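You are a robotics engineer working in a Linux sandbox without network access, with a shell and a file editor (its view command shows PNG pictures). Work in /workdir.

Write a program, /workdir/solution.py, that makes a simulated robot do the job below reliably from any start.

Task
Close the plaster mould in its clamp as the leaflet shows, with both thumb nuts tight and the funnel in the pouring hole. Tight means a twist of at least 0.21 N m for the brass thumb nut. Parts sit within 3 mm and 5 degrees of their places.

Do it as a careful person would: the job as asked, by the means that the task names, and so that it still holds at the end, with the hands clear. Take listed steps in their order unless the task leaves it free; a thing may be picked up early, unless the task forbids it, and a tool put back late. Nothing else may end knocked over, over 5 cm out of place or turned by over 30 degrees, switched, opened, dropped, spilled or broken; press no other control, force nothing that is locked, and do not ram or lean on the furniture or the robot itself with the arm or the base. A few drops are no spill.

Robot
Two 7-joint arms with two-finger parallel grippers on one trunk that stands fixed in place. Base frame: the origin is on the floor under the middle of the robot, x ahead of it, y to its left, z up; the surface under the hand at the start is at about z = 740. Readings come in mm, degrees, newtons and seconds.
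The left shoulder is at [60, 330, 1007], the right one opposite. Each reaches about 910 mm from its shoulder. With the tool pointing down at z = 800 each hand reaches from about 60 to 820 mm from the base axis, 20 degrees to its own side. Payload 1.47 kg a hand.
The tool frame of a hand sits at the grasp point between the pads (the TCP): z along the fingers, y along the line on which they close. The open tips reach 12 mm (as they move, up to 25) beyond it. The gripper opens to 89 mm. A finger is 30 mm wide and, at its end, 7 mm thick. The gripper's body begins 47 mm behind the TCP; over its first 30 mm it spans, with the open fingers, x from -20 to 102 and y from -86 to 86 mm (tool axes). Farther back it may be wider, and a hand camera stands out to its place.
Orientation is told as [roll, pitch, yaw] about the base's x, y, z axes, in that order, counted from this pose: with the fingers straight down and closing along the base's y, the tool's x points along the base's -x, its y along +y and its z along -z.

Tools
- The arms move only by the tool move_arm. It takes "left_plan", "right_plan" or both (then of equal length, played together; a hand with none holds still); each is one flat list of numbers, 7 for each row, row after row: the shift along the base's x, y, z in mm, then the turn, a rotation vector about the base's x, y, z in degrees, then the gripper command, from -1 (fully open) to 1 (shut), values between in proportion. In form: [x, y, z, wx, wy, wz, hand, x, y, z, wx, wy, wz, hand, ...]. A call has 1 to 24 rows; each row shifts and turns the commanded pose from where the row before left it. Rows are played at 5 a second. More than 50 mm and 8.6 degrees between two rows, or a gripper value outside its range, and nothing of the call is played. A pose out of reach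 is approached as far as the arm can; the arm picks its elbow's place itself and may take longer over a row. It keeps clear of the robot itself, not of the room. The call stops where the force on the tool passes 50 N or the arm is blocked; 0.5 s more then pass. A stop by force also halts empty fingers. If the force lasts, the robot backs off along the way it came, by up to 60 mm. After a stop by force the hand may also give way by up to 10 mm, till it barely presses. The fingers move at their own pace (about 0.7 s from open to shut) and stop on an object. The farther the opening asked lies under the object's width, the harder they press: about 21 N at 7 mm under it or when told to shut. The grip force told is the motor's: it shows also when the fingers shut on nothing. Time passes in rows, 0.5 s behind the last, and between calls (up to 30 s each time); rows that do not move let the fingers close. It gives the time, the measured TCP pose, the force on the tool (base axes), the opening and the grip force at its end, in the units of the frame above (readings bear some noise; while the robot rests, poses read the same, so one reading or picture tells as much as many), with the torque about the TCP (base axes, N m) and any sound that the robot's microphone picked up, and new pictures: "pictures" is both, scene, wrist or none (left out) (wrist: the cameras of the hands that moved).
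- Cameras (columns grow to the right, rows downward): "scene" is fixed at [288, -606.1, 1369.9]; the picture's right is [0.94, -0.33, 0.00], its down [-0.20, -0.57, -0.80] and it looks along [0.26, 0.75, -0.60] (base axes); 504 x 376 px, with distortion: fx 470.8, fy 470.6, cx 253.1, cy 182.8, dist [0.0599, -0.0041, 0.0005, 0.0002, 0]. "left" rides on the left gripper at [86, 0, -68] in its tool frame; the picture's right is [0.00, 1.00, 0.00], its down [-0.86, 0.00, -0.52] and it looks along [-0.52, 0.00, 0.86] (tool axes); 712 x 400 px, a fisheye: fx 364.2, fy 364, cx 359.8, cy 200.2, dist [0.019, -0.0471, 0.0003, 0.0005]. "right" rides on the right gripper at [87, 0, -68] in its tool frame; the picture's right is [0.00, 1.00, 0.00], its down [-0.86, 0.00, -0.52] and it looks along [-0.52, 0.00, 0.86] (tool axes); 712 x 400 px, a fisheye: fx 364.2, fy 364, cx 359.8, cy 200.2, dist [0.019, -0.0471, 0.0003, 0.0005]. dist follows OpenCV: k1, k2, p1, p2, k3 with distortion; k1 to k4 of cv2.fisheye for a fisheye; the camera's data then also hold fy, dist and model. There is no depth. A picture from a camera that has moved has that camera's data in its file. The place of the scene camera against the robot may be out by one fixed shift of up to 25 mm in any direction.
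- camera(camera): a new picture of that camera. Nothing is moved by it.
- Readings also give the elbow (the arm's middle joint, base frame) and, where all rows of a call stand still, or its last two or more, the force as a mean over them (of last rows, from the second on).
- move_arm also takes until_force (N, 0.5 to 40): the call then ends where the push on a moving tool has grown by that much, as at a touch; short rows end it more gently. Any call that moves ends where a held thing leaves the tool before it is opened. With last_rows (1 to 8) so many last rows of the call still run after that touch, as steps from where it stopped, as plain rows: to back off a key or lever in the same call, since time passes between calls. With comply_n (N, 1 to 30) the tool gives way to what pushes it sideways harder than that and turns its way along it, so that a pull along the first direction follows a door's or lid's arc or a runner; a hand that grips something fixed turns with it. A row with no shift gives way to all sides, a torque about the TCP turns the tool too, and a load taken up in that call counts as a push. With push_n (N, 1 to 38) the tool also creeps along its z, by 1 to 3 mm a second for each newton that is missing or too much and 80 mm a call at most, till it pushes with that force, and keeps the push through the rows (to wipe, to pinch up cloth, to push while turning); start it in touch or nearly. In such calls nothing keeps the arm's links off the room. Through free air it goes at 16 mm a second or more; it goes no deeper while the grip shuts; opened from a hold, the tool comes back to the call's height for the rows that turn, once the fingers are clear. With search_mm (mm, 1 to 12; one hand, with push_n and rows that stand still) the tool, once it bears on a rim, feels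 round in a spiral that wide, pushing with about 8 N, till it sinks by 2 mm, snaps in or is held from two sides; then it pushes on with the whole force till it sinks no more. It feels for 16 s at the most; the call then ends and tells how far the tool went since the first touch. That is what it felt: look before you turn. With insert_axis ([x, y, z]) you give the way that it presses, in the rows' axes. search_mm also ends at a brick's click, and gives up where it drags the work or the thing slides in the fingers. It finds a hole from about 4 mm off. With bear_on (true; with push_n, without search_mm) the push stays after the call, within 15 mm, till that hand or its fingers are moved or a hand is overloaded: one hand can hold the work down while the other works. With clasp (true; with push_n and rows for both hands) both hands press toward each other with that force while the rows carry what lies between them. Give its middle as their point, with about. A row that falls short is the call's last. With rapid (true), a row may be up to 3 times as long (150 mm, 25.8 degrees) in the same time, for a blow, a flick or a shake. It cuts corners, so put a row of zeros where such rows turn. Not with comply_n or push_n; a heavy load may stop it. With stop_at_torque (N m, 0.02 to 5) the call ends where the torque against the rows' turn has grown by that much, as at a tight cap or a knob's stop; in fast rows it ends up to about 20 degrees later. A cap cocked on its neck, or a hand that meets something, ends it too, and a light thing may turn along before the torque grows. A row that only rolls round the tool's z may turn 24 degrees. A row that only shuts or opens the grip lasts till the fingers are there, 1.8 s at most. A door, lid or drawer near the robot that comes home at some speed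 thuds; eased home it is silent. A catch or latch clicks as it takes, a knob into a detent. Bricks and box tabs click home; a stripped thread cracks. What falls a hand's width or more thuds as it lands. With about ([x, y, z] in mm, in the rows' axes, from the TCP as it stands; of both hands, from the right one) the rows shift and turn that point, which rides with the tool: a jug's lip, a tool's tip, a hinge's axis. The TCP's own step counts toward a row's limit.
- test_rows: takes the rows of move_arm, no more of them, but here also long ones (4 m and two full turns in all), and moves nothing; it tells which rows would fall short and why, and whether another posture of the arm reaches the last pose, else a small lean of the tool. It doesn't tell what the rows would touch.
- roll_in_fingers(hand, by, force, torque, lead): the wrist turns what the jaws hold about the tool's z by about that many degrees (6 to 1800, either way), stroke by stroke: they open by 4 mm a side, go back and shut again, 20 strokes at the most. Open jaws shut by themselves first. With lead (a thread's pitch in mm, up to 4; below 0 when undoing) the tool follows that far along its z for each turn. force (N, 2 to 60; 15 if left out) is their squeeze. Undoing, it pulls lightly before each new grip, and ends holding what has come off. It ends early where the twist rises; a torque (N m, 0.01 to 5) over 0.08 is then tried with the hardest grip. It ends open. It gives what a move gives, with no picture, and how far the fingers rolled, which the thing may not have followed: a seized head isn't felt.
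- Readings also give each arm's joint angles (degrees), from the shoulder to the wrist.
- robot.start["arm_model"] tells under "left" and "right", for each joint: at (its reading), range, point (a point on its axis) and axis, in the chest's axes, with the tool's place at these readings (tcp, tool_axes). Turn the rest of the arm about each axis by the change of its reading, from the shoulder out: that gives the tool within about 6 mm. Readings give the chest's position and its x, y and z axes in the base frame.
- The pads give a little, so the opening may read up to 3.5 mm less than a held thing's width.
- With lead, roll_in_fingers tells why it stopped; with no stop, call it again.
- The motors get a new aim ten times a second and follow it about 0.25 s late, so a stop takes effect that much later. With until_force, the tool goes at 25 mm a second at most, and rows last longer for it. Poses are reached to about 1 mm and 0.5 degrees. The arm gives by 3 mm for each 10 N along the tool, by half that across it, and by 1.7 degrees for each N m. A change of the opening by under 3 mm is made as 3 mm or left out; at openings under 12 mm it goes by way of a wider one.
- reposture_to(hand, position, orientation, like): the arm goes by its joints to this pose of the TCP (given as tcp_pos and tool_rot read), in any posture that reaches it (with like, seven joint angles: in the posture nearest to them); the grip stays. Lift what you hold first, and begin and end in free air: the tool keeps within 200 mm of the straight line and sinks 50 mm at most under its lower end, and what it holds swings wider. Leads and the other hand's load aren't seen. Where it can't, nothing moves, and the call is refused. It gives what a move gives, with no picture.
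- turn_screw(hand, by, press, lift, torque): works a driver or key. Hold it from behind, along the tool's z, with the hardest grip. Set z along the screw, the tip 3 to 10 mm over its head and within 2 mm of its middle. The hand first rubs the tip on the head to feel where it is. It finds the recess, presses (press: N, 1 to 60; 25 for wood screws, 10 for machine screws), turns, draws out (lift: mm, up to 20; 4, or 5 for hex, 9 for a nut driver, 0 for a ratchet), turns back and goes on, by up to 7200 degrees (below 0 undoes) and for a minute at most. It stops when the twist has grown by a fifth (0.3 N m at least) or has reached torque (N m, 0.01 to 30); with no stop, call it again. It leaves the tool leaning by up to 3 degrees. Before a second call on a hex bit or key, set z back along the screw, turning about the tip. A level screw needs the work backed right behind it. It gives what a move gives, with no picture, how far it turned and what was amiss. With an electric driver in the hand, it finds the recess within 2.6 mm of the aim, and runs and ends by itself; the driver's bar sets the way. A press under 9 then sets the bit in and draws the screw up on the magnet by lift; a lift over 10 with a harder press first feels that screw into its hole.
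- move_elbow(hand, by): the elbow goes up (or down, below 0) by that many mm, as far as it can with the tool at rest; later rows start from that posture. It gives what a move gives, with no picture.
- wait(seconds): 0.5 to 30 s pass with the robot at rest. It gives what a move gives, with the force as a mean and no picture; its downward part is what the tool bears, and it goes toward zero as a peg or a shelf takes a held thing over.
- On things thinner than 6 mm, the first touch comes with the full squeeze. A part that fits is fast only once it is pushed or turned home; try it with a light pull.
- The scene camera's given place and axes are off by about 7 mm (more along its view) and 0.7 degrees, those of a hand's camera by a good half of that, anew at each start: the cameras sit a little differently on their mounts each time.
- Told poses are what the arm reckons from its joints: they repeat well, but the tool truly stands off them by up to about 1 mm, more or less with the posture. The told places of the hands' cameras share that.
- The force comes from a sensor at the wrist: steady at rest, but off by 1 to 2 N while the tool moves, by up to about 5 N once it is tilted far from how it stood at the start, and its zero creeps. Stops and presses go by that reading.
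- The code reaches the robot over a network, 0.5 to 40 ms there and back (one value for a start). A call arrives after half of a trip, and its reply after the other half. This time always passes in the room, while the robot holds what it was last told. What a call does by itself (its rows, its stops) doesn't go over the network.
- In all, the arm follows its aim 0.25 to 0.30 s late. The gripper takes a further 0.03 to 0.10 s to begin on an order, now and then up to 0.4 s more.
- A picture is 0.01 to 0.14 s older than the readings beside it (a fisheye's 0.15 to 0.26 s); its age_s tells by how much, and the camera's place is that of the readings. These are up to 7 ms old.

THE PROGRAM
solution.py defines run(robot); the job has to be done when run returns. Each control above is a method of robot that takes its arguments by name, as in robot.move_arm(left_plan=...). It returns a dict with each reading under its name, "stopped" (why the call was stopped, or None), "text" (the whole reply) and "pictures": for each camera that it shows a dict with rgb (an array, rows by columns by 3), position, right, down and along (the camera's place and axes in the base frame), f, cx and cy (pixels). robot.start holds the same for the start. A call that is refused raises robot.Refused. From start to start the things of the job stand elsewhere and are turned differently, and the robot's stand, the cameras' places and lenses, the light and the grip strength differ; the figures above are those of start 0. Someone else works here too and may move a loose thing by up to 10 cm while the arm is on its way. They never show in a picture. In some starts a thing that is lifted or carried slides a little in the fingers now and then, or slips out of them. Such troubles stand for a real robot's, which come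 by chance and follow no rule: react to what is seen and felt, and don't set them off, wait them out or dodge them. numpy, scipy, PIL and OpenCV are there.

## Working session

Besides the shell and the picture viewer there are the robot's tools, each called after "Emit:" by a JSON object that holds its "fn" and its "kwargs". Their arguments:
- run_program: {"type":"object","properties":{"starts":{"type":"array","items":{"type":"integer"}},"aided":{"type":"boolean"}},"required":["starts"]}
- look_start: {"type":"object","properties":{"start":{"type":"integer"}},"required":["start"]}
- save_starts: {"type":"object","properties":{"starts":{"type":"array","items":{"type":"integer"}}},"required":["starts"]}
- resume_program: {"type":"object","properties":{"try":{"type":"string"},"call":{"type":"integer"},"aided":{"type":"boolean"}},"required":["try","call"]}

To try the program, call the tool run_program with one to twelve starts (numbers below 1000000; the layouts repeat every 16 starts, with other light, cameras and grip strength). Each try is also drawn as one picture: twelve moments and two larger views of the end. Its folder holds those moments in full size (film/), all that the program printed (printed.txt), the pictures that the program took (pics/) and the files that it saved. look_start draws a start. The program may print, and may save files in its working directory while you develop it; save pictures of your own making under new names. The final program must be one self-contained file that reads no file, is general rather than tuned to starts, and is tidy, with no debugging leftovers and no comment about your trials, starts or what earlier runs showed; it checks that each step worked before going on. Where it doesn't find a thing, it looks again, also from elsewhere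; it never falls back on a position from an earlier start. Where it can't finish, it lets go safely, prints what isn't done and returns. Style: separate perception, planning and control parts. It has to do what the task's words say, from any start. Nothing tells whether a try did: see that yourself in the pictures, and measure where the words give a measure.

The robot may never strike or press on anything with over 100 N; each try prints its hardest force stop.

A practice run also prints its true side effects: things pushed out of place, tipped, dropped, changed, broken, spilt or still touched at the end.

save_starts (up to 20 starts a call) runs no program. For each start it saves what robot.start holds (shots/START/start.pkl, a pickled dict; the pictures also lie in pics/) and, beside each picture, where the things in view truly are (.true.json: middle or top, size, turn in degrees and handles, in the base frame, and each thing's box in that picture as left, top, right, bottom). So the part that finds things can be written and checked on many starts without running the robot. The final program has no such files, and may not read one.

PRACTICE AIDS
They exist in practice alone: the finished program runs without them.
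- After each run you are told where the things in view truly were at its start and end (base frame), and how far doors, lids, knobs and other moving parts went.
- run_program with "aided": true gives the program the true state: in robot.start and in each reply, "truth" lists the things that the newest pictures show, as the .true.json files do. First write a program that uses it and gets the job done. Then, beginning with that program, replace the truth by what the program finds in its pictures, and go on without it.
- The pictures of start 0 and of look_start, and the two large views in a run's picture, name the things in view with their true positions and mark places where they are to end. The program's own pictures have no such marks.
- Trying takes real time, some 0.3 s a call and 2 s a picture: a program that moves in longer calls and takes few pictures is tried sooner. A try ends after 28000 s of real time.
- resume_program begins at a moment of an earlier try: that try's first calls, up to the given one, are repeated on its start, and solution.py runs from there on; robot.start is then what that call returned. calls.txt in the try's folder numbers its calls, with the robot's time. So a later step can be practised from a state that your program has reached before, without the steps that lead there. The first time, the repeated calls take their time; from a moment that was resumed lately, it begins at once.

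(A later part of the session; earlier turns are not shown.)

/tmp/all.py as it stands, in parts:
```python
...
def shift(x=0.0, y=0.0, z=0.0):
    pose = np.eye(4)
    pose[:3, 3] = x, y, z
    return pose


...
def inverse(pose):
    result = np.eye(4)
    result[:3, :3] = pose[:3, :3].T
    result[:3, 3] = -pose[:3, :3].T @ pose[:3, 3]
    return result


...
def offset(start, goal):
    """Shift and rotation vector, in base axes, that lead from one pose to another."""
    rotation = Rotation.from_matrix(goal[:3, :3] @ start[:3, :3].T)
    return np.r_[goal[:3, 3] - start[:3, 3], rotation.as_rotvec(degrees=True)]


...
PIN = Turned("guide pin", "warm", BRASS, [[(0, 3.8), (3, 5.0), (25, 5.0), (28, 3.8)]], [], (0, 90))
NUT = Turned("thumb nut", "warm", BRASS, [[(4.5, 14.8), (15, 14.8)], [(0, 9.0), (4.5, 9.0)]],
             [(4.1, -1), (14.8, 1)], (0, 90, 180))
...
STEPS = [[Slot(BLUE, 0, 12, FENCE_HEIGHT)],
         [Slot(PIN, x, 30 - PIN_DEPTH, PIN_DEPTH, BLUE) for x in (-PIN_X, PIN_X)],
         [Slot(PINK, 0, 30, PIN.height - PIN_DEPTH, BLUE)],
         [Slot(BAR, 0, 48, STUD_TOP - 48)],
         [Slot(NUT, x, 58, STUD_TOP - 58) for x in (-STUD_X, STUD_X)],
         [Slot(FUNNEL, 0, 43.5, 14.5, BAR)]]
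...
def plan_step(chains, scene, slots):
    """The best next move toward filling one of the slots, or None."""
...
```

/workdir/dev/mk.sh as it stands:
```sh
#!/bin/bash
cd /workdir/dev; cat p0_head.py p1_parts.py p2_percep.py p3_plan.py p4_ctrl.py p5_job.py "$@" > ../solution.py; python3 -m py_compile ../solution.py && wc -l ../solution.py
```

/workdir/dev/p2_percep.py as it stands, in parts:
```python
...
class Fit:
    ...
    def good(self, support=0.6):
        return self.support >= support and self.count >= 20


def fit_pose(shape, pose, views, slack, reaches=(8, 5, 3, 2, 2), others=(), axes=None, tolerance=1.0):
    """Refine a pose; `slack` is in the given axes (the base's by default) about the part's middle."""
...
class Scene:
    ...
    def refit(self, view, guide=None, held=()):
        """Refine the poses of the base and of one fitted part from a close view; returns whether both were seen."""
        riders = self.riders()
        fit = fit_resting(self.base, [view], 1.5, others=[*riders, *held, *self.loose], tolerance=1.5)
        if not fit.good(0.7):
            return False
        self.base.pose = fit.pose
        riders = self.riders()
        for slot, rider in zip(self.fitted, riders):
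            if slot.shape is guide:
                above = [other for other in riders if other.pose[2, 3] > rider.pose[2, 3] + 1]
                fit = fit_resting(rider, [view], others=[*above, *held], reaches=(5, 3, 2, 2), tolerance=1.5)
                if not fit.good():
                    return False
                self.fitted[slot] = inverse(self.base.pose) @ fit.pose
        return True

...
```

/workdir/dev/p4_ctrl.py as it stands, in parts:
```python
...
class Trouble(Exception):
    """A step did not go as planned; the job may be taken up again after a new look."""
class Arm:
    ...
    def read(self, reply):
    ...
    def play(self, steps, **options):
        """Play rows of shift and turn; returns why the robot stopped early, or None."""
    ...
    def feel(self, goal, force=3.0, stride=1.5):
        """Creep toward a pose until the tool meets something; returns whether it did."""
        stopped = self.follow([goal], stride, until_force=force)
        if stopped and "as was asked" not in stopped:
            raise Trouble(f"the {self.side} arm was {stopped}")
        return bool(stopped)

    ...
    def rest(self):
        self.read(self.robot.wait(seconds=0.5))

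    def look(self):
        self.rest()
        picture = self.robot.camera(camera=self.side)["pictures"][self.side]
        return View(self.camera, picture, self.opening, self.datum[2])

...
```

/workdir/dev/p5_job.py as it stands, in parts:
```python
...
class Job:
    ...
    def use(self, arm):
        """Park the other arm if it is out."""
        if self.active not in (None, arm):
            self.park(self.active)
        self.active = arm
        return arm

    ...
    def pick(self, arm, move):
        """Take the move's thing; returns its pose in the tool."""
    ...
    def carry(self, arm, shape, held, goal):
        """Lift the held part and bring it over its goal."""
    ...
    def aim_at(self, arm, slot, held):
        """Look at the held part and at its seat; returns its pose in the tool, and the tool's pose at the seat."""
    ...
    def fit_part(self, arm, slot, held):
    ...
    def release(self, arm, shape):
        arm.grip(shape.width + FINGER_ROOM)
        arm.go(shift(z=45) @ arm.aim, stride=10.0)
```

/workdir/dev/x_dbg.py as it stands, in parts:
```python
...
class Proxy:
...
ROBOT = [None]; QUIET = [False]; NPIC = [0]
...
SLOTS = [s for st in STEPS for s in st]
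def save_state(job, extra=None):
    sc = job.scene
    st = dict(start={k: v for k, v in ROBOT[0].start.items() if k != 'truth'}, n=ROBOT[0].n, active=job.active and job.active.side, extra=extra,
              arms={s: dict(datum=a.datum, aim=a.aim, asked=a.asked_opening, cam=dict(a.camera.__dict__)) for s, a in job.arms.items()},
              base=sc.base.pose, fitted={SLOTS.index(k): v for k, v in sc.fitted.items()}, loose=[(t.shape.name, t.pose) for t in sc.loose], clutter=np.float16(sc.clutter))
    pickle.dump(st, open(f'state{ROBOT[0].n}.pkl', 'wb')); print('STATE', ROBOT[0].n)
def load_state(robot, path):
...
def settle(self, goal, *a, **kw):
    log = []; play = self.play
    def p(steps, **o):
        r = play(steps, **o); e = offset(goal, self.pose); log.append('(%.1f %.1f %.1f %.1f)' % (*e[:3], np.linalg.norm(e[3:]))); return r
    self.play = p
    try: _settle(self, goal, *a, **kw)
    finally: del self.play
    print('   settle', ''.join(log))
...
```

```bash
cd /workdir/dev; cat p3_plan.py p4_ctrl.py
```

```text
# ======================================================================================
# Planning
# ======================================================================================

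REACH, WRIST_LENGTH = 724.0, 247.0


class Chain:
    """The kinematics of one arm, solved for postures with the elbow up."""

    def __init__(self, start, side):
        model = start["arm_model"][side]
        chest = shift(*start["chest position"])
        chest[:3, :3] = np.array(start["chest axes"]).T
        self.home, self.limits = np.array(model["at"]), np.array(model["range"])
        self.points = apply(chest, model["point"])
        self.axes = unit(np.array(model["axis"]) @ chest[:3, :3].T)
        tool = shift(*model["tcp"])
        tool[:3, :3] = Rotation.from_matrix(np.array(model["tool_axes"]).T).as_matrix()
        self.tool = chest @ tool
        self.shoulder = self.points[0]
        self.outward = np.sign(self.shoulder[1])

    def forward(self, joints):
        """The tool's pose, and a point and the axis of each joint."""
        spins = Rotation.from_rotvec(self.axes * (joints - self.home)[:, None], degrees=True).as_matrix()
        pose, points, axes = np.eye(4), np.empty((7, 3)), np.empty((7, 3))
        for k, (spin, point) in enumerate(zip(spins, self.points)):
            points[k], axes[k] = pose[:3, :3] @ point + pose[:3, 3], pose[:3, :3] @ self.axes[k]
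            pose[:3, :3] = pose[:3, :3] @ spin
            pose[:3, 3] = points[k] - pose[:3, :3] @ point
        return pose @ self.tool, points, axes

    def solve(self, goal):
        """Joint angles for a tool pose, or None where it is not comfortably within reach."""
        wrist = apply(goal, -WRIST_LENGTH * Z) - self.shoulder
        if np.linalg.norm(wrist) > REACH:
            return None
        joints = np.array([-self.outward * np.degrees(np.arctan2(wrist[1], wrist[0])), 30, 0, 85, 0, 65, 0])
        pose, _, axes = self.forward(joints)
        twist = Rotation.from_matrix(goal[:3, :3] @ pose[:3, :3].T).as_quat(canonical=True)
        joints[6] = np.degrees(2 * np.arctan2(twist[:3] @ axes[6], twist[3]))
        for _ in range(25):
            pose, points, axes = self.forward(joints)
            error = np.r_[offset(pose, goal), -joints[2]] * (1, 1, 1, 3.5, 3.5, 3.5, 3.5)
            if np.abs(error).max() < 0.2:
                joints[6] = (joints[6] + 180) % 360 - 180
                inside = np.all((joints > self.limits[:, 0] + 7) & (joints < self.limits[:, 1] - 7))
                free = points[4, 2] > TABLE + 110 and np.hypot(*points[4, :2]) > 300
                return joints if inside and free and joints[3] > 32 and joints[5] > 12 else None
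            slopes = np.vstack([np.radians(np.cross(axes, pose[:3, 3] - points).T), 3.5 * axes.T, 3.5 * np.eye(7)[2]])
            step = np.linalg.solve(slopes.T @ slopes + 0.005 * np.eye(7), slopes.T @ error)
            joints = joints + step * min(1.0, 25 / np.abs(step).max())
        return None

    def overhead(self, pose):
        """A pose at travel height over the given one, drawn toward the shoulder if its reach is short."""
        high = raised(pose, gripper_skin(30.0), TRAVEL_HEIGHT)
        inward = unit((self.shoulder - pose[:3, 3]) * (1, 1, 0))
        while high[2, 3] > pose[2, 3] and np.linalg.norm(apply(high, -WRIST_LENGTH * Z) - self.shoulder) > REACH - 1:
            high = shift(*2 * inward) @ high
        return high

    @staticmethod
    def strain(joints):
        """A cost for postures near the wrist's end stops or with the arm nearly straight."""
        return (max(abs(joints[6]) - 140, 0) / 15) ** 2 + (max(55 - joints[3], 0) / 15) ** 2 + (joints[4] / 100) ** 2

    def sweep(self, start, joints, goal, goal_joints):
        """Poses on the straight line to the goal, turned as the joints would turn the tool."""
        count = int(max(np.linalg.norm(goal[:3, 3] - start[:3, 3]) / 15, np.abs(goal_joints - joints).max() / 5)) + 1
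        first, last = (offset(self.forward(q)[0], pose)[3:] for q, pose in ((joints, start), (goal_joints, goal)))
        poses = []
        for share in np.arange(1, count + 1) / count:
            pose = turn(first + share * (last - first)) @ self.forward(joints + share * (goal_joints - joints))[0]
            poses.append(placed(pose, start[:3, 3] + share * (goal[:3, 3] - start[:3, 3])))
        return poses


def box_skin(low, high, spacing):
    axes = [np.linspace(a, b, int(np.ceil((b - a) / spacing)) + 1) for a, b in zip(low, high)]
    points = np.stack(np.meshgrid(*axes), axis=-1).reshape(-1, 3)
    return points[np.any(np.isclose(points, low) | np.isclose(points, high), axis=1)]


@functools.lru_cache
def gripper_skin(*openings):
    """Points on the gripper's surface, with the fingers at each of the given openings."""
    skins = [box_skin(low, high, 4.0 if high[2] > 0 else 7.0) for width in openings for low, high in finger_boxes(width)]
    return np.vstack(skins + [box_skin(low, high, 8.0 if high[2] > -60 else 18.0) for low, high in BODY_BOXES])


def part_skin(shape):
    vertices = np.vstack(shape.solids)
    return vertices if shape.turned else box_skin(vertices.min(axis=0), vertices.max(axis=0), 6.0)


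class Terrain:
    """How high the things on the table stand, for keeping clear of them."""

    MARGINS = (1, 2, 3, 5, 8)
    COSTS = (np.inf, 20.0, 6.0, 1.5, 0.4, 0.0)

    def __init__(self, clutter, things):
        self.heights = clutter.copy()
        for solid in (solid for thing in things for solid in thing.solids()):
            top = paint(np.zeros_like(clutter), cells_of(solid), float(solid[:, 2].max() - TABLE))
            np.maximum(self.heights, top, out=self.heights)
        self.grown = [cv2.dilate(self.heights, disc(margin)) for margin in self.MARGINS]

    def headroom(self, points, level=-1):
        """The least height of the points above the things within a margin around them."""
        rows, columns = np.clip(cells_of(points).round().astype(int), 0, np.array(self.heights.shape) - 1).T
        return (points[:, 2] - TABLE - self.grown[level][rows, columns]).min()

    def crowding(self, points):
        """A cost for how close the points come to things beside them; infinite if they touch."""
        level = 0
        while level < len(self.MARGINS) and self.headroom(points, level) > 0.9:
            level += 1
        return self.COSTS[level]

    def free_spots(self, radius):
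        room = cv2.distanceTransform(np.uint8(self.heights == 0), cv2.DIST_L2, 5) * CELL
        return GRID[::16, ::16][room[::16, ::16] > radius]


# ---- Choosing how to take a part and where to put it

CARRY_HEIGHT = TABLE + STUD_TOP + 12
TRAVEL_HEIGHT = TABLE + 135
FINGER_ROOM = 11.0

# For each part: the height on its axis at which it is pinched, and how much lower the fingertips go.
PINCHES = {BLUE: (12, 8.5), PINK: (12, 8), BAR: (6, 4), PIN: (22, 5), NUT: (10, 6.5), FUNNEL: (35, 9)}


@dataclass
class Move:
    """One pick and place. `grip` is the tool in the part's frame; without a slot, the goal is on the table."""

    side: str
    thing: Thing
    pick: np.ndarray
    grip: np.ndarray
    goal: np.ndarray
    slot: object
    cost: float


def equivalents(shape, pose):
    """Poses that look the same as the given one and keep the part's y axis level."""
    tilted = abs(pose[2, 2]) < 0.99
    poses = [pose @ turn(Z, spin) for spin in range(0, 360, 15 if shape.turned and not tilted else 180)]
    if shape is PIN and tilted:
        poses += [other @ shift(z=PIN.height) @ turn(Y, 180) for other in poses]
    return poses


def aligned(shape, seat, pose):
    """The seat, turned about its own axis as near to the given pose as the part's symmetry allows."""
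    local = inverse(seat) @ pose
    spin = np.degrees(np.arctan2(local[1, 0] - local[0, 1], local[0, 0] + local[1, 1]))
    return seat @ turn(Z, spin if shape.turned else 180 * round(spin / 180))


def pinch_pose(shape, pose, pitch, slide, roll):
    """The tool's pose for a grip across the part's y axis, and the tool in the part's frame once it is shut."""
    height, depth = PINCHES[shape]
    pinch = apply(pose, (slide, 0, height))
    depth = min(depth, pinch[2] - min(apply(pose, solid)[:, 2].min() for solid in shape.solids) - 1.6)
    if slide and shape is BLUE:
        depth -= 3.0
    across = unit(pose[:3, 1] * (1, 1, 0))
    frame = placed(np.eye(4), pinch)
    frame[:3, :3] = np.array([np.cross(across, Z), across, Z]).T
    tool = turn(Y, pitch) @ TOOL_DOWN
    side = 1 if pitch > 0 else -1
    corner = apply(tool, (-side * FINGER_HALF_WIDTH, 0, tip_reach(shape.width)))
    slope = np.tan(np.radians(max(abs(pitch), 0.01)))
    chord = min(depth / slope, 2 * FINGER_HALF_WIDTH / np.hypot(1, slope)) - depth * slope
    lift = (shape.width / 2 + FINGER_ROOM) * np.sin(np.radians(abs(roll)))
    tool = placed(tool, np.array([side * chord / 2, 0, lift - depth]) - corner)
    return frame @ turn(X, roll) @ tool, inverse(pose) @ frame @ tool


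def tilt_of(tool):
    return angle_between(tool[:3, 2], -Z)


def raised(tool, skin, height):
    """The tool's pose lifted until the given points on it are at least at that height."""
    return shift(z=max(0.0, height - apply(tool, skin)[:, 2].min())) @ tool


class Planner:
    """Finds the arm, the grip and the goal for moving one thing."""

    STAGING_COST = 14.0
    PITCHES = (0, 10, -10, 20, -20, 30, -30, 45, -45, 56, -56)

    def __init__(self, chains, scene, thing):
        self.chains, self.thing, self.shape = chains, thing, thing.shape
        self.terrain = Terrain(scene.clutter, scene.things(thing))
        self.skin = gripper_skin(self.shape.width, self.shape.width + FINGER_ROOM)

    def pose_cost(self, side, tool, rise):
        """The cost of coming straight down to a tool pose from `rise` mm above it."""
        chain = self.chains[side]
        outward = chain.outward * tool[1, 3]
        if outward < -170:
            return np.inf
        cost = self.terrain.crowding(apply(tool, self.skin))
        for pose in (shift(z=rise) @ tool, tool):
            joints = chain.solve(pose) if cost < np.inf else None
            if joints is None:
                return np.inf
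        return cost + chain.strain(joints) + max(0.0, -outward) / 100

    def grips(self, pose):
        """Ways to take the thing, each with its least cost, the cheapest first."""
        slides, rolls = ((0,), (0,)) if self.shape.turned else ((0, 18, -18), (0, 4, -4))
        options = [(abs(pitch) / 7 + abs(slide) / 5 + abs(roll), *pinch_pose(self.shape, same, pitch, slide, roll))
                   for same in equivalents(self.shape, pose)
                   for pitch, slide, roll in itertools.product(self.PITCHES, slides, rolls)]
        return sorted(options, key=lambda option: option[0])

    def best_goal(self, side, grip, goals):
        """Cost, pose and slot of the cheapest goal for a part held in a certain way."""
        best = np.inf, None, None
        for pose, slot, cost in goals:
            if slot and self.shape is NUT and tilt_of(grip) > 1:
                continue
            for goal in equivalents(self.shape, pose):
                least = cost + tilt_of(goal @ grip) / 7
                if least < best[0]:
                    total = least + self.pose_cost(side, goal @ grip, max(CARRY_HEIGHT - goal[2, 3], 20))
                    best = (total, goal, slot) if total < best[0] else best
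        return best

    def best_move(self, pose, goals, bound):
        """The cheapest move from a pose to one of the goals, given as (pose, slot, cost), or None."""
        best, places = None, {}
        floor = min((cost for _, _, cost in goals), default=np.inf)
        for least, pick, grip in self.grips(pose):
            for side in self.chains:
                key = side, tuple(grip.round(2).ravel() + 0.0)
                if least + (places[key][0] if key in places else floor) >= bound:
                    continue
                cost = least + self.pose_cost(side, pick, CARRY_HEIGHT - TABLE)
                if cost + floor < bound and key not in places:
                    places[key] = self.best_goal(side, grip, goals)
                if key in places and cost + places[key][0] < bound:
                    bound = cost + places[key][0]
                    best = Move(side, self.thing, pick, grip, *places[key][1:], bound)
        return best

    def stages(self, tilt, yaws):
        """Goals on free parts of the table that both arms reach."""
        spots = self.terrain.free_spots(self.shape.length / 2 + 32)
        spots = spots[spots[:, 0] > 350]
        farthest = np.max([np.linalg.norm(spots - chain.shoulder[:2], axis=1) for chain in self.chains.values()], axis=0)
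        costs = np.abs(farthest - 610) / 40 + np.abs(spots[:, 1]) / 100
        chosen = []
        for k in np.argsort(costs):
            if len(chosen) < 6 and all(np.linalg.norm(spots[k] - spots[other]) > 70 for other in chosen):
                chosen.append(k)
        return [(shift(*spots[k], TABLE) @ turn(Z, yaw) @ lying(self.shape, tilt), None, self.STAGING_COST + costs[k])
                for k in chosen for yaw in yaws]

    def next_move(self, seats, bound):
        """A move straight to one of the seats, or else one that brings the thing nearer to that."""
        pose = self.thing.pose
        upright = self.stages(0, (0,) if self.shape.turned else (0, 45, 90, 135))
        move = self.best_move(pose, seats + upright, bound)
        if move or pose[2, 2] > 0.99:
            return move
        goals = []
        for goal, _, _ in self.stages(90, range(0, 360, 30)):
            onward = self.best_move(goal, upright, min([cost for _, _, cost in goals] + [60]) + 3)
            goals += [(goal, None, onward.cost)] if onward else []
        return self.best_move(pose, goals, bound) or self.best_move(pose, self.stages(180, (0,)), bound)


def plan_step(chains, scene, slots):
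    """The best next move toward filling one of the slots, or None."""
    seats = [(scene.seat(slot), slot, 0.0) for slot in slots]
    best = None
    for thing in scene.loose:
        if thing.shape is slots[0].shape:
            best = Planner(chains, scene, thing).next_move(seats, best.cost if best else 100.0) or best
    return best

# ======================================================================================
# Control
# ======================================================================================

FULLY_OPEN = 88.8
TOUCH_GIVE = 0.5


class Trouble(Exception):
    """A step did not go as planned; the job may be taken up again after a new look."""


class Arm:
    """One arm with its gripper and camera. Heights are counted so that the table lies at TABLE."""

    def __init__(self, robot, side):
        self.robot, self.side = robot, side
        self.chain = Chain(robot.start, side)
        self.datum = np.zeros(3)
        self.calibrated = False
        self.read(robot.start)
        self.aim = self.pose
        self.asked_opening = FULLY_OPEN
        self.camera = Camera(robot.start["pictures"][side], self.pose)
        self.camera.balance(robot.start["pictures"][side]["rgb"])

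    def read(self, reply):
        self.reply = reply
        self.pose = shift(*self.datum) @ shift(*reply[self.side + "_tcp_pos"])
        self.pose[:3, :3] = Rotation.from_euler("xyz", reply[self.side + "_tool_rot"], degrees=True).as_matrix()
        self.pose = self.pose @ TOOL_DOWN
        self.joints = np.array(reply[self.side + "_joint angles"])
        self.force = np.array(reply[self.side + "_wrist_force"])
        self.moment = np.array(reply[self.side + "_moment"])
        self.opening = reply[self.side + "_width"]
        return reply["stopped"]

    def play(self, steps, **options):
        """Play rows of shift and turn; returns why the robot stopped early, or None."""
        command = float(np.clip(1 - 2 * self.asked_opening / FULLY_OPEN, -1, 1))
        for first in range(0, len(steps), 24):
            rows = steps[first:first + 24]
            plan = [value for step in rows for value in (*map(float, step), command)]
            stopped = self.read(self.robot.move_arm(**{self.side + "_plan": plan}, **options))
            if stopped:
                self.aim = self.pose
                return stopped
            for step in rows:
                self.aim = moved(self.aim, step)
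        return None

    def follow(self, poses, stride=40.0, **options):
        """Go through the poses, `stride` mm a row at most."""
        steps = []
        for start, goal in zip([self.aim, *poses], poses):
            step = offset(start, goal)
            count = int(max(np.linalg.norm(step[:3]) / stride, np.linalg.norm(step[3:]) / 8.0)) + 1
            steps += [step / count] * count
        return self.play(steps, **options)

    def go(self, *poses, stride=40.0):
        """Move through free air."""
        stopped = self.follow(poses, stride)
        if stopped:
            raise Trouble(f"the {self.side} arm was {stopped}")
        if np.linalg.norm(offset(self.pose, poses[-1])) > 6:
            self.aim = self.pose
            raise Trouble(f"the {self.side} arm fell short of its pose")

    def feel(self, goal, force=3.0, stride=1.5):
        """Creep toward a pose until the tool meets something; returns whether it did."""
        stopped = self.follow([goal], stride, until_force=force)
        if stopped and "as was asked" not in stopped:
            raise Trouble(f"the {self.side} arm was {stopped}")
        return bool(stopped)

    def settle(self, goal, across=0.45, tries=3):
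        """Go to a pose by the readings, working off the error that the joints' friction leaves."""
        for attempt in range(tries):
            error = offset(self.pose, goal)
            if np.hypot(*error[:2]) < across and abs(error[2]) < 0.8 and np.linalg.norm(error[3:]) < 0.5:
                break
            self.aim = moved(goal, -error * (0.7 if attempt else 1.0))
            self.go(goal, stride=12.0)
        self.aim = goal

    def travel(self, goal):
        """Go by the joints to a pose in free air, into the posture with the elbow up."""
        joints = self.chain.solve(goal)
        if joints is None:
            raise Trouble(f"a pose is out of the {self.side} arm's reach")
        angles = Rotation.from_matrix((goal @ TOOL_DOWN)[:3, :3]).as_euler("xyz", degrees=True)
        try:
            stopped = self.read(self.robot.reposture_to(
                hand=self.side, position=(goal[:3, 3] - self.datum).tolist(),
                orientation=angles.tolist(), like=joints.tolist()))
        except self.robot.Refused:
            return self.go(*self.chain.sweep(self.aim, self.joints, goal, joints))
        self.aim = self.pose if stopped else goal
        if stopped:
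            raise Trouble(f"the {self.side} arm was {stopped}")

    def transit(self, goal):
        """Go up, over and down to a pose, with empty fingers."""
        start, end = (self.chain.overhead(pose) for pose in (self.aim, goal))
        if start[2, 3] > self.aim[2, 3] + 1:
            self.go(start)
        self.travel(end)
        if end[2, 3] > goal[2, 3] + 1:
            self.go(goal, stride=25.0)

    def grip(self, opening):
        if opening != self.asked_opening:
            self.asked_opening = opening
            self.play([np.zeros(6)])

    def shift_datum(self, by):
        self.datum += by
        self.read(self.reply)
        self.aim = shift(*by) @ self.aim

    def match_readings(self, views, tools):
        """Remove the fixed offset between the tool's readings and the camera's, from pictures at several yaws."""
        design = np.vstack([np.c_[np.eye(3)[:, :2], tool[:3, :3]] for tool in tools])
        gaps = np.concatenate([view.told[:3, 3] - tool[:3, 3] for view, tool in zip(views, tools)])
        numbers = np.linalg.lstsq(design, gaps, rcond=None)[0]
        self.shift_datum(np.r_[numbers[:2], 0.0])
        self.camera.mount[:3, 3] = numbers[2:]
        print("match", numbers, design @ numbers - gaps)

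    def rest(self):
        self.read(self.robot.wait(seconds=0.5))

    def look(self):
        self.rest()
        picture = self.robot.camera(camera=self.side)["pictures"][self.side]
        return View(self.camera, picture, self.opening, self.datum[2])

    def upright(self, x, y, z, yaw):
        """A pose with the fingers down; the yaw counts outward, which is the way the wrist can turn."""
        return shift(x, y, z) @ turn(Z, self.chain.outward * yaw) @ TOOL_DOWN

    def mirrored(self, x, y, z, yaw):
        return self.upright(x, self.chain.outward * y, z, yaw)
```

```bash
cd /workdir/dev; cat p5_job.py x_dbg.py x_try1.py x_probe.py tlib.py
```

```text
PARK = (380, 330, 1080, 40)
OVERVIEWS = [(480, 30, 1010, 10), (400, 70, 1060, 10), (570, 90, 990, 10)]
SURVEY_POSES = [(660, 80, 930, 5), (520, 80, 930, 5), (370, 70, 930, 5),
                (370, 250, 930, 15), (520, 310, 930, 20), (690, 280, 930, 20)]


class Job:
    """Works through the leaflet's steps with both arms, one at a time."""

    def __init__(self, robot):
        self.arms = {side: Arm(robot, side) for side in ("left", "right")}
        self.chains = {side: arm.chain for side, arm in self.arms.items()}
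        self.scene = Scene()
        self.active = None

    # ---- Getting about

    def use(self, arm):
        """Park the other arm if it is out."""
        if self.active not in (None, arm):
            self.park(self.active)
        self.active = arm
        return arm

    def park(self, arm):
        arm.transit(arm.mirrored(*PARK))
        self.active = None

    # ---- Looking around

    def spot_base(self, arm):
        for overview in OVERVIEWS:
            arm.transit(arm.mirrored(*overview))
            base = Survey([arm.look()]).find(BASE)
            if base:
                return base
        raise Trouble("the clamp's base is nowhere to be seen")

    def calibrate_arm(self, arm):
        """Touch the base's plate to learn its height, then find the camera's true mount from pictures of it."""
        base = self.spot_base(self.use(arm))
        spot = base.pose[:3, 3] + 15 * unit((arm.chain.shoulder - base.pose[:3, 3]) * (1, 1, 0))
        touch = arm.upright(*spot[:2], TABLE + BASE.height + tip_reach(0), 10 + (arm.chain.outward * heading(base.pose) - 10) % 180)
        if arm.chain.solve(shift(z=70) @ touch) is not None:
            arm.grip(0)
            arm.transit(shift(z=70) @ touch)
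            if arm.feel(shift(z=10) @ touch, 4.0, 5.0) or not arm.feel(shift(z=-8) @ touch, 2.5, 1.0):
                raise Trouble("the base's plate is not where it was seen")
            arm.rest()
            arm.shift_datum((touch[2, 3] - TOUCH_GIVE - arm.pose[2, 3]) * Z)
            arm.go(shift(z=3) @ touch)
            fingers = arm.look()
            arm.go(shift(z=70) @ touch)
        arm.grip(FULLY_OPEN)
        toward = (arm.chain.shoulder - base.pose[:3, 3]) * (1, 1, 0)
        spot = base.pose[:3, 3] + unit(toward) * max(0, np.linalg.norm(toward) - 660)
        views, tools = [], []
        for height, yaw in ((880, 170), (880, 90), (880, 10), (980, 10)):
            arm.transit(arm.upright(*spot[:2], height, yaw))
            views.append(arm.look())
            tools.append(arm.pose)
        arm.match_readings(views, tools)
        fit = calibrate(arm.camera, views, base)
        if not fit.good(0.85):
            raise Trouble(f"the {arm.side} camera could not be calibrated")
        centre_on_fingers(fingers)
        self.scene.base = Thing(BASE, fit.pose)
        arm.calibrated = True

    def survey(self):
        """Picture the whole table with both hands, and find everything on it anew."""
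        views = []
        for arm in sorted(self.arms.values(), key=lambda arm: arm is not self.active):
            if not arm.calibrated:
                self.calibrate_arm(arm)
            self.use(arm).grip(FULLY_OPEN)
            for pose in OVERVIEWS[:1] + SURVEY_POSES:
                arm.transit(arm.mirrored(*pose))
                views.append(arm.look())
        self.scene.update(Survey(views))

    # ---- Moving one part

    def pick(self, arm, move):
        """Take the move's thing; returns its pose in the tool."""
        thing, shape = move.thing, move.thing.shape
        others = self.scene.things(thing)
        arm.grip(shape.width + FINGER_ROOM)
        arm.transit(shift(z=CARRY_HEIGHT - TABLE) @ move.pick)
        in_part = inverse(thing.pose) @ move.pick
        views = [arm.look()]
        fit = refind(thing, views[0], others)
        if not fit.good(0.7):
            raise Trouble(f"the {shape.name} is not where it was")
        shifted = np.linalg.norm(offset(thing.pose, fit.pose))
        thing.pose = fit.pose
        if shifted > 7:
            return None
        arm.settle(shift(z=45) @ thing.pose @ in_part, 0.8, 2)
        if arm.feel(shift(z=0.7) @ thing.pose @ in_part, 4.0, 4.0):
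            raise Trouble(f"a finger met something beside the {shape.name}")
        views.insert(0, arm.look())
        fit = fit_resting(thing, views, 1.5, reaches=(7, 5, 3, 2, 2), others=others, tolerance=1.5)
        if not fit.good(0.7):
            raise Trouble(f"the {shape.name} is not between the fingers")
        print("z", fit.pose[2, 3] - TABLE)
        thing.pose = fit.pose
        arm.settle(thing.pose @ in_part, 0.6, 2)
        arm.grip(0)
        arm.rest()
        if abs(arm.opening - shape.width + 1) > 3.5:
            raise Trouble(f"the fingers did not close on the {shape.name}")
        self.scene.loose.remove(thing)
        view = arm.look()
        pose = placed(view.tool @ inverse(move.grip), thing.pose[:3, 3])
        pose = shift(*-apply(inverse(view.tool), pose[:3, 3])[1] * view.tool[:3, 1]) @ pose
        return fit_pose(shape.squeezed(arm.opening), pose, [view], (1, 0.2, 0.3, 0.3, 0.3, 0.5), axes=view.tool, tolerance=1.5).pose

    def carry(self, arm, shape, held, goal):
        """Lift the held part and bring it over its goal."""
        skin = np.vstack([gripper_skin(shape.width), apply(held, part_skin(shape))])
        arm.go(raised(arm.aim, skin, CARRY_HEIGHT), stride=15.0)
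        over = raised(shift(z=25) @ goal @ inverse(held), skin, CARRY_HEIGHT)
        path = arm.chain.sweep(arm.aim, arm.joints, over, arm.chain.solve(over))
        arm.go(*[raised(pose, skin, CARRY_HEIGHT) for pose in path])
        if arm.opening < shape.width - 5:
            raise Trouble(f"the {shape.name} slipped out of the fingers")

    def aim_at(self, arm, slot, held):
        """Look at the held part and at its seat; returns its pose in the tool, and the tool's pose at the seat."""
        view = arm.look()
        fit = fit_pose(slot.shape.squeezed(arm.opening), view.tool @ held, [view], (0.3, 0.1, 1, 0.1, 0.3, 0.3), axes=view.tool, tolerance=1.5)
        if not fit.good(0.4):
            raise Trouble(f"the {slot.shape.name} has shifted in the fingers")
        if not self.scene.refit(view, slot.guide, [Thing(slot.shape, fit.pose)]):
            raise Trouble("the clamp is not where it was")
        held = inverse(view.tool) @ fit.pose
        return held, aligned(slot.shape, self.scene.seat(slot), fit.pose) @ inverse(held)

    def fit_part(self, arm, slot, held):
        held, tool = self.aim_at(arm, slot, held)
        arm.settle(shift(z=slot.entry + 8) @ tool, tries=1)
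        held, tool = self.aim_at(arm, slot, held)
        arm.settle(shift(z=slot.entry + 3) @ tool)
        hit = arm.feel(shift(z=-3) @ tool, 4.0, 1.2)
        print("seat", slot.shape.name, hit, offset(tool, arm.pose), arm.force, arm.moment)
        arm.rest()
        print("seat", slot.shape.name, hit, offset(tool, arm.pose), arm.force, arm.moment)
        if slot.shape is PIN:
            hit = arm.feel(shift(z=-8) @ arm.aim, 15.0, 1.2)
            print("push", slot.shape.name, hit, offset(tool, arm.pose), arm.force, arm.moment)
        return held, tool

    def release(self, arm, shape):
        arm.grip(shape.width + FINGER_ROOM)
        arm.go(shift(z=45) @ arm.aim, stride=10.0)


import pickle, time, sys
np.set_printoptions(precision=2, suppress=True, linewidth=170)
class Proxy:
    def __init__(self, robot): self._r = robot; self.n = 0; self.start = robot.start; self.Refused = robot.Refused
    def __getattr__(self, k):
        f = getattr(self._r, k)
        def g(**kw):
            self.n += 1
            return f(**kw)
        return g
ROBOT = [None]; QUIET = [False]; NPIC = [0]
def overlay(view, shape, pose, others, name):
    rel = inverse(view.pose) @ pose
    tr = trace_edges(view, shape, rel, 2, others)
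    if not len(tr.points): return
    px = view.camera.project(apply(rel, tr.points)); ok = tr.found & (np.abs(tr.misses(view.camera, rel)) < 1.5)
    lo = np.maximum(px.min(0) - 40, 0).astype(int); hi = np.minimum(px.max(0) + 40, (712, 400)).astype(int)
    k = int(np.clip(700 / (hi - lo).max(), 1, 6))
    im = cv2.resize(np.uint8(np.clip(view.image[lo[1]:hi[1], lo[0]:hi[0], ::-1], 0, 255)), None, fx=k, fy=k, interpolation=cv2.INTER_CUBIC)
    for p, o in zip(px, ok): cv2.circle(im, tuple(int(v) for v in ((p - lo + 0.5) * k - 0.5).round()), 1, (0, 255, 0) if o else (0, 0, 255), -1)
    cv2.imwrite(name, im)
_fit_pose = fit_pose
def fit_pose(shape, pose, views, slack, reaches=(8, 5, 3, 2, 2), others=(), axes=None, tolerance=1.0):
    fit = _fit_pose(shape, pose, views, slack, reaches, others, axes, tolerance)
    if tolerance != 1.8:
        NPIC[0] += 1; name = f'f{NPIC[0]:03d}_{shape.name.split()[0 if "half" in shape.name else -1]}'
        A = np.eye(4) if axes is None else axes
        mid = shift(z=shape.height / 2); d = offset(inverse(A) @ pose @ mid, inverse(A) @ fit.pose @ mid)
        print(f'   [{ROBOT[0].n}] {name} {"hand" if axes is not None else "rest"} d={d} s={fit.support:.2f} n={fit.count}')
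        overlay(views[0], shape, fit.pose, others, name + '.png')
        v = views[0]
        pickle.dump(dict(shape=shape.name, pose=pose, fit=fit.pose, slack=slack, reaches=reaches, axes=axes, others=[(o.shape.name, o.pose) for o in others],
                         view=dict(told=v.told, rgb=np.uint8((v.image / v.camera.gains).round()), opening=v.opening), cam=dict(v.camera.__dict__)), open(name + '.pkl', 'wb'))
    return fit
SHAPES = {s.name: s for s in (BASE, BLUE, PINK, BAR, HOLDER, PIN, NUT, FUNNEL)}
SLOTS = [s for st in STEPS for s in st]
def save_state(job, extra=None):
    sc = job.scene
    st = dict(start={k: v for k, v in ROBOT[0].start.items() if k != 'truth'}, n=ROBOT[0].n, active=job.active and job.active.side, extra=extra,
              arms={s: dict(datum=a.datum, aim=a.aim, asked=a.asked_opening, cam=dict(a.camera.__dict__)) for s, a in job.arms.items()},
              base=sc.base.pose, fitted={SLOTS.index(k): v for k, v in sc.fitted.items()}, loose=[(t.shape.name, t.pose) for t in sc.loose], clutter=np.float16(sc.clutter))
    pickle.dump(st, open(f'state{ROBOT[0].n}.pkl', 'wb')); print('STATE', ROBOT[0].n)
def load_state(robot, path):
    st = pickle.load(open(path, 'rb')); now = robot.start; robot.start = st['start']; robot.n = st['n']
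    job = Job(robot); sc = job.scene
    for s, a in job.arms.items():
        d = st['arms'][s]; a.datum = d['datum']; a.aim = d['aim']; a.asked_opening = d['asked']; a.camera.__dict__.update(d['cam']); a.calibrated = True
    for a in job.arms.values(): a.rest()
    job.active = job.arms.get(st['active']); sc.base = Thing(BASE, st['base']); sc.fitted = {SLOTS[k]: v for k, v in st['fitted'].items()}
    sc.loose = [Thing(SHAPES[n], p) for n, p in st['loose']]; sc.clutter = np.float32(st['clutter'])
    return job, st['extra']
_settle = Arm.settle
def settle(self, goal, *a, **kw):
    log = []; play = self.play
    def p(steps, **o):
        r = play(steps, **o); e = offset(goal, self.pose); log.append('(%.1f %.1f %.1f %.1f)' % (*e[:3], np.linalg.norm(e[3:]))); return r
    self.play = p
    try: _settle(self, goal, *a, **kw)
    finally: del self.play
    print('   settle', ''.join(log))
Arm.settle = settle
def run(robot):
    robot = ROBOT[0] = Proxy(robot)
    job = Job(robot)
    for a in job.arms.values(): job.park(a)
    job.survey(); save_state(job)
    for step in STEPS[:5]:
        while True:
            slots = [s for s in step if s not in job.scene.fitted]
            if not slots: break
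            move = plan_step(job.chains, job.scene, slots); arm = job.use(job.arms[move.side]); shape = move.thing.shape
            print('MOVE', shape.name, move.side, round(move.cost, 1))
            pose = job.pick(arm, move)
            if pose is None: continue
            held = inverse(arm.pose) @ pose
            print('width', arm.opening, arm.force)
            job.carry(arm, shape, held, move.goal)
            held, tool = job.fit_part(arm, move.slot, held)
            save_state(job, (held, tool, SLOTS.index(move.slot)))
            if shape is NUT: return
            job.release(arm, shape)
            job.scene.fitted[move.slot] = move.slot.pose
            v = arm.look()
            job.scene.refit(v)
            fit = fit_pose(shape, job.scene.base.pose @ move.slot.pose, [v], (3, 3, 3, 3, 3, 3))
            save_state(job)
def probe(arm, tool, reach=3.0):
    mid = arm.pose
    for name, ax in (('x', tool[:3, 0]), ('y', tool[:3, 1])):
        for sg in (1, -1):
            arm.rest(); f0 = arm.force
            for k in range(1, 7):
                arm.play([np.r_[sg * ax * 0.5, 0, 0, 0]]); arm.rest()
                d = apply(inverse(tool), arm.pose[:3, 3]); f = (arm.force - f0) @ tool[:3, :3]
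                if abs(f[:2]).max() > 2.0: break
            print('  probe', name, sg, 'k', k, 'at', d, 'f', f)
            arm.play([np.r_[-sg * ax * 0.5 * k, 0, 0, 0]])
def run(robot):
    robot = ROBOT[0] = Proxy(robot)
    job = Job(robot)
    for a in job.arms.values(): job.park(a)
    job.survey(); save_state(job)
    slots = STEPS[0]
    move = plan_step(job.chains, job.scene, slots); arm = job.use(job.arms[move.side]); shape = move.thing.shape
    pose = job.pick(arm, move); held = inverse(arm.pose) @ pose
    job.carry(arm, shape, held, move.goal)
    print('free', arm.force, arm.moment)
    held, tool = job.fit_part(arm, move.slot, held)
    save_state(job, (held, tool, SLOTS.index(move.slot)))
    if arm.pose[2, 3] - tool[2, 3] > 2:
        arm.play([np.zeros(6)] * 2, push_n=8, search_mm=3); arm.aim = arm.pose
        print(arm.reply['text'][:600]); print('after search', offset(tool, arm.pose))
    arm.go(shift(z=1.0) @ arm.aim)
    probe(arm, tool)
import sys,time,pickle,json,re
src=''.join(open(f'/workdir/dev/{n}.py').read() for n in ('p0_head','p1_parts','p2_percep','p3_plan')); exec(compile(src,'all','exec'))
open('/tmp/all.py','w').write(src)
np.set_printoptions(precision=2,suppress=True,linewidth=170)
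def truth(s):
    out={}
    for c in ['scene','right','left']:
        for t in json.load(open(f'/workdir/shots/{s}/pics/000_{c}.true.json'))['things']: out[(t['name'],tuple(t['centre']))]=t
    return list(out.values())
def mkcam(d):
    c=Camera.__new__(Camera); c.__dict__.update(d); return c
def mkview(c,d):
    v=View.__new__(View); v.camera=c; v.opening=d['opening']; v.told=d['told']; v.image=np.float32(d['rgb'])*c.gains; return v
def load(s):
    d=pickle.load(open(f'/workdir/surveys/{s}.pkl','rb')); out={}
    for side in d:
        c=mkcam(d[side]['cam'])
        out[side]=dict(cam=c,cal=[mkview(c,x) for x in d[side]['cal']],sur=[mkview(c,x) for x in d[side]['sur']],base=d[side]['base'])
    return out
KEY={'clamp base':'clamp base','blue half':'blue','pink half':'pink','clamp bar':'clamp bar','pin holder':'pin holder','guide pin':'guide pin','thumb nut':'thumb nut','funnel':'funnel'}
SHAPES = {s.name: s for s in (BASE, BLUE, PINK, BAR, HOLDER, PIN, NUT, FUNNEL)}
def loadfit(path):
    d=pickle.load(open(path,'rb')); d['v']=mkview(mkcam(d['cam']),d['view']); d['shape']=SHAPES[d['shape']]; d['others']=[Thing(SHAPES[n],p) for n,p in d['others']]; return d
def overlay(view, shape, pose, others, name=None, size=700):
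    rel = inverse(view.pose) @ pose
    tr = trace_edges(view, shape, rel, 2, others)
    px = view.camera.project(apply(rel, tr.points)); ok = tr.found & (np.abs(tr.misses(view.camera, rel)) < 1.5)
    lo = np.maximum(px.min(0) - 40, 0).astype(int); hi = np.minimum(px.max(0) + 40, (712, 400)).astype(int)
    k = int(np.clip(size / (hi - lo).max(), 1, 6))
    im = cv2.resize(np.uint8(np.clip(view.image[lo[1]:hi[1], lo[0]:hi[0], ::-1], 0, 255)), None, fx=k, fy=k, interpolation=cv2.INTER_CUBIC)
    for p, o in zip(px, ok): cv2.circle(im, tuple(int(v) for v in ((p - lo + 0.5) * k - 0.5).round()), 1, (0, 255, 0) if o else (0, 0, 255), -1)
    if name: cv2.imwrite(name, im)
    return im
```

View /workdir/start0/pics/000_scene.png

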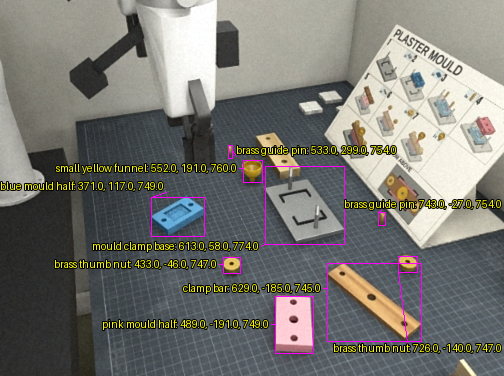

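```bash
cd /workdir/dev; python3 - <<'E'
s=open('p5_job.py').read()
i=s.index('    def fit_part'); j=s.index('    def release')
s=s[:i]+'''    def fit_part(self, arm, slot, held):
        held, tool = self.aim_at(arm, slot, held)
        arm.settle(shift(z=slot.entry + 8) @ tool, tries=1)
        held, tool = self.aim_at(arm, slot, held)
        arm.settle(shift(z=slot.entry + 3) @ tool)
        f0 = arm.force
        hit = arm.feel(shift(z=-3) @ tool, 4.0, 1.2)
        arm.rest()
        print("seat", slot.shape.name, hit, offset(tool, arm.pose), arm.force - f0, arm.moment)
        if arm.pose[2, 3] - tool[2, 3] > 1.5 and slot.shape is not NUT:
            arm.play([np.zeros(6)] * 2, push_n=8, search_mm=3, insert_axis=[0, 0, -1])
            arm.aim = arm.pose
            print(arm.reply["text"][:300])
            print("search", offset(tool, arm.pose), arm.force - f0, arm.moment)
        if slot.shape is PIN:
            hit = arm.feel(shift(z=-8) @ arm.aim, 12.0, 1.2)
            arm.rest()
            print("push", slot.shape.name, hit, offset(tool, arm.pose), arm.force - f0, arm.moment)
        return held, tool

'''+s[j:]
s=s.replace('''        if not fit.good(0.4):
            raise Trouble(f"the {slot.shape.name} has shifted in the fingers")''','''        if not fit.good(0.3):
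            raise Trouble(f"the {slot.shape.name} has shifted in the fingers")''')
open('p5_job.py','w').write(s)
s=open('p2_percep.py').read()
s=s.replace('''                if not fit.good():
                    return False
                self.fitted[slot]''','''                if not fit.good(0.4):
                    return False
                self.fitted[slot]''')
open('p2_percep.py','w').write(s)
E
cat > x_try2.py <<'E'
def run(robot):
    robot = ROBOT[0] = Proxy(robot)
    job, _ = load_state(robot, '/workdir/runs/015_start12/state111.pkl')
    for step in STEPS[:5]:
        while True:
            slots = [s for s in step if s not in job.scene.fitted]
            if not slots: break
            move = plan_step(job.chains, job.scene, slots); arm = job.use(job.arms[move.side]); shape = move.thing.shape
            print('MOVE', shape.name, move.side, round(move.cost, 1))
            pose = job.pick(arm, move)
            if pose is None: continue
            held = inverse(arm.pose) @ pose
            print('width', arm.opening, arm.force)
            job.carry(arm, shape, held, move.goal)
            held, tool = job.fit_part(arm, move.slot, held)
            save_state(job, (held, tool, SLOTS.index(move.slot)))
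            if shape is NUT: return
            job.release(arm, shape)
            job.scene.fitted[move.slot] = move.slot.pose
            v = arm.look()
            job.scene.refit(v)
            fit = fit_pose(shape, job.scene.base.pose @ move.slot.pose, [v], (3, 3, 3, 3, 3, 3))
            save_state(job)
E
./mk.sh x_dbg.py x_try2.py
```

```text
1433 ../solution.py
```

Emit:
{"fn": "resume_program", "kwargs": {"try": "runs/015_start12", "call": 111}}

```text
start 12: the program crashed; ended at 217 s after 63 calls; force stops 0; side effects: none; picture: runs/016_start12/film.png
truly, at the start (base frame, mm): mould clamp base middle [501.0, 16.0, 774.0], turned 9.0 degrees; blue mould half middle [415.0, 152.0, 749.0], turned -116.0 degrees; pink mould half middle [583.0, -173.0, 749.0], turned -166.0 degrees; clamp bar middle [678.0, -234.0, 745.0], turned -90.0 degrees; brass guide pin middle [704.0, 330.0, 754.0], turned 136.0 degrees; brass guide pin middle [641.0, 322.0, 754.0], turned 8.0 degrees; small yellow funnel middle [707.0, 90.0, 760.0], turned -11.0 degrees; brass thumb nut middle [389.0, -86.0, 747.0], turned 119.0 degrees; brass thumb nut middle [632.0, -5.0, 747.0], turned -157.0 degrees; pin holder middle [635.0, 205.0, 750.0], turned -90.0 degrees; short upright panel middle [532.0, -465.0, 778.0], turned -90.0 degrees; short upright panel middle [574.0, -465.0, 778.0], turned -90.0 degrees; short upright panel middle [616.0, -465.0, 778.0], turned -90.0 degrees; panel holder middle [595.0, -465.0, 748.0], turned -90.0 degrees; long back panel middle [658.0, -465.0, 778.0], turned -90.0 degrees
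truly, at the end (base frame, mm): mould clamp base middle [501.0, 16.0, 774.0], turned 9.0 degrees; blue mould half middle [502.0, 16.0, 761.0], turned -171.0 degrees; pink mould half middle [583.0, -173.0, 749.0], turned -166.0 degrees; clamp bar middle [678.0, -234.0, 745.0], turned -90.0 degrees; brass guide pin middle [534.0, 21.0, 772.0], turned -99.0 degrees; brass guide pin middle [641.0, 322.0, 754.0], turned 8.0 degrees; small yellow funnel middle [707.0, 90.0, 760.0], turned -11.0 degrees; brass thumb nut middle [389.0, -86.0, 747.0], turned 119.0 degrees; brass thumb nut middle [632.0, -5.0, 747.0], turned -157.0 degrees; pin holder middle [635.0, 205.0, 750.0], turned -90.0 degrees; mould leaflet middle [860.0, 6.0, 873.0], turned -92.0 degrees; short upright panel middle [532.0, -465.0, 778.0], turned -90.0 degrees; short upright panel middle [574.0, -465.0, 778.0], turned -90.0 degrees; short upright panel middle [616.0, -465.0, 778.0], turned -90.0 degrees; panel holder middle [595.0, -465.0, 748.0], turned -90.0 degrees; long back panel middle [658.0, -465.0, 778.0], turned -90.0 degrees
_base rest d=[-0.13 -0.27  0.41  0.   -0.   -0.13] s=0.85 n=149
   settle (-0.9 0.3 0.0 0.6)(-0.1 0.0 -0.4 0.3)
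seat blue half True [-0.42  0.23  0.55 -0.34  0.14  0.05] [ 0.1 -0.1  0.1] [0.06 0.05 0.  ]
STATE 138
   [142] f008_base rest d=[ 0.12  0.1  -0.14 -0.    0.   -0.01] s=0.94 n=263
   [142] f009_blue rest d=[-0.32  0.23  0.31 -0.02 -0.01 -0.04] s=1.00 n=196
STATE 142
MOVE guide pin left 0.4
   [148] f010_pin rest d=[ 0.75 -0.48  0.    0.    0.    0.  ] s=1.00 n=71
   settle (0.4 -0.4 0.5 0.2)
   [152] f011_pin rest d=[ 0.25 -0.49  1.18  0.    0.    0.  ] s=0.97 n=136
z 1.1833971119028774
   settle 
   [156] f012_pin hand d=[ 0.22  0.05  0.03  0.01 -0.    0.  ] s=0.70 n=48
width 10.0 [ 0.6 -0.3  0.6]
   [161] f013_pin hand d=[-0.02  0.02  0.01 -0.   -0.01  0.  ] s=0.51 n=35
   [161] f014_base rest d=[ 0.08 -0.56 -0.12  0.    0.   -0.01] s=0.92 n=214
   [161] f015_blue rest d=[ 0.89  0.74  0.    0.    0.   -0.13] s=0.98 n=116
   settle (-0.2 -0.2 -0.1 0.1)
   [164] f016_pin hand d=[-0.02  0.    0.    0.   -0.01 -0.  ] s=0.49 n=34
   [164] f017_base rest d=[ 0.    0.01  0.32 -0.    0.    0.  ] s=0.92 n=199
   [164] f018_blue rest d=[ 0.12  0.04  0.    0.    0.   -0.02] s=0.87 n=81
   settle (0.9 -0.6 -0.5 0.4)(0.0 0.8 -0.1 0.4)(-0.5 -0.1 -0.1 0.1)
seat guide pin True [-0.37  0.17  2.5  -0.04 -0.14  0.  ] [ 0.3 -0.1  0.6] [0.1  0.05 0.  ]
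clock: 210.3
left_tcp_pos: [535.0, 22.3, 799.7]
left_tool_rot: [0.3, -0.3, -156.0]
left_wrist_force: [-4.9, -1.6, 10.2]
left_mean force: [-0.11, -0.16, 7.76]
left_moment: [0.07, 0.14, -0.01]
left_width: 9.6
left_grasp_force: 28.0
left_joint angles: [41.4, 30.6, -9.6, 104.7, 7.4, 45.1, 51.8]
left_elb
search [ 0.83  0.77  0.8  -0.43  0.01  0.4 ] [-5.1 -1.  10.3] [ 0.07  0.14 -0.01]
push guide pin False [ 2.43  0.87 -2.4  -0.67 -0.2   0.1 ] [-5.1  0.5 16.4] [ 0.11  0.15 -0.01]
STATE 172
Traceback (most recent call last):
  File "solution.py", line 1428, in run
    job.release(arm, shape)
    ~~~~~~~~~~~^^^^^^^^^^^^
  File "solution.py", line 1347, in release
    arm.go(shift(z=45) @ arm.aim, stride=10.0)
    ~~~~~~^^^^^^^^^^^^^^^^^^^^^^^^^^^^^^^^^^^^
  File "solution.py", line 1106, in go
    raise Trouble(f"the {self.side} arm fell short of its pose")
<run_path>.Trouble: the left arm fell short of its pose
```

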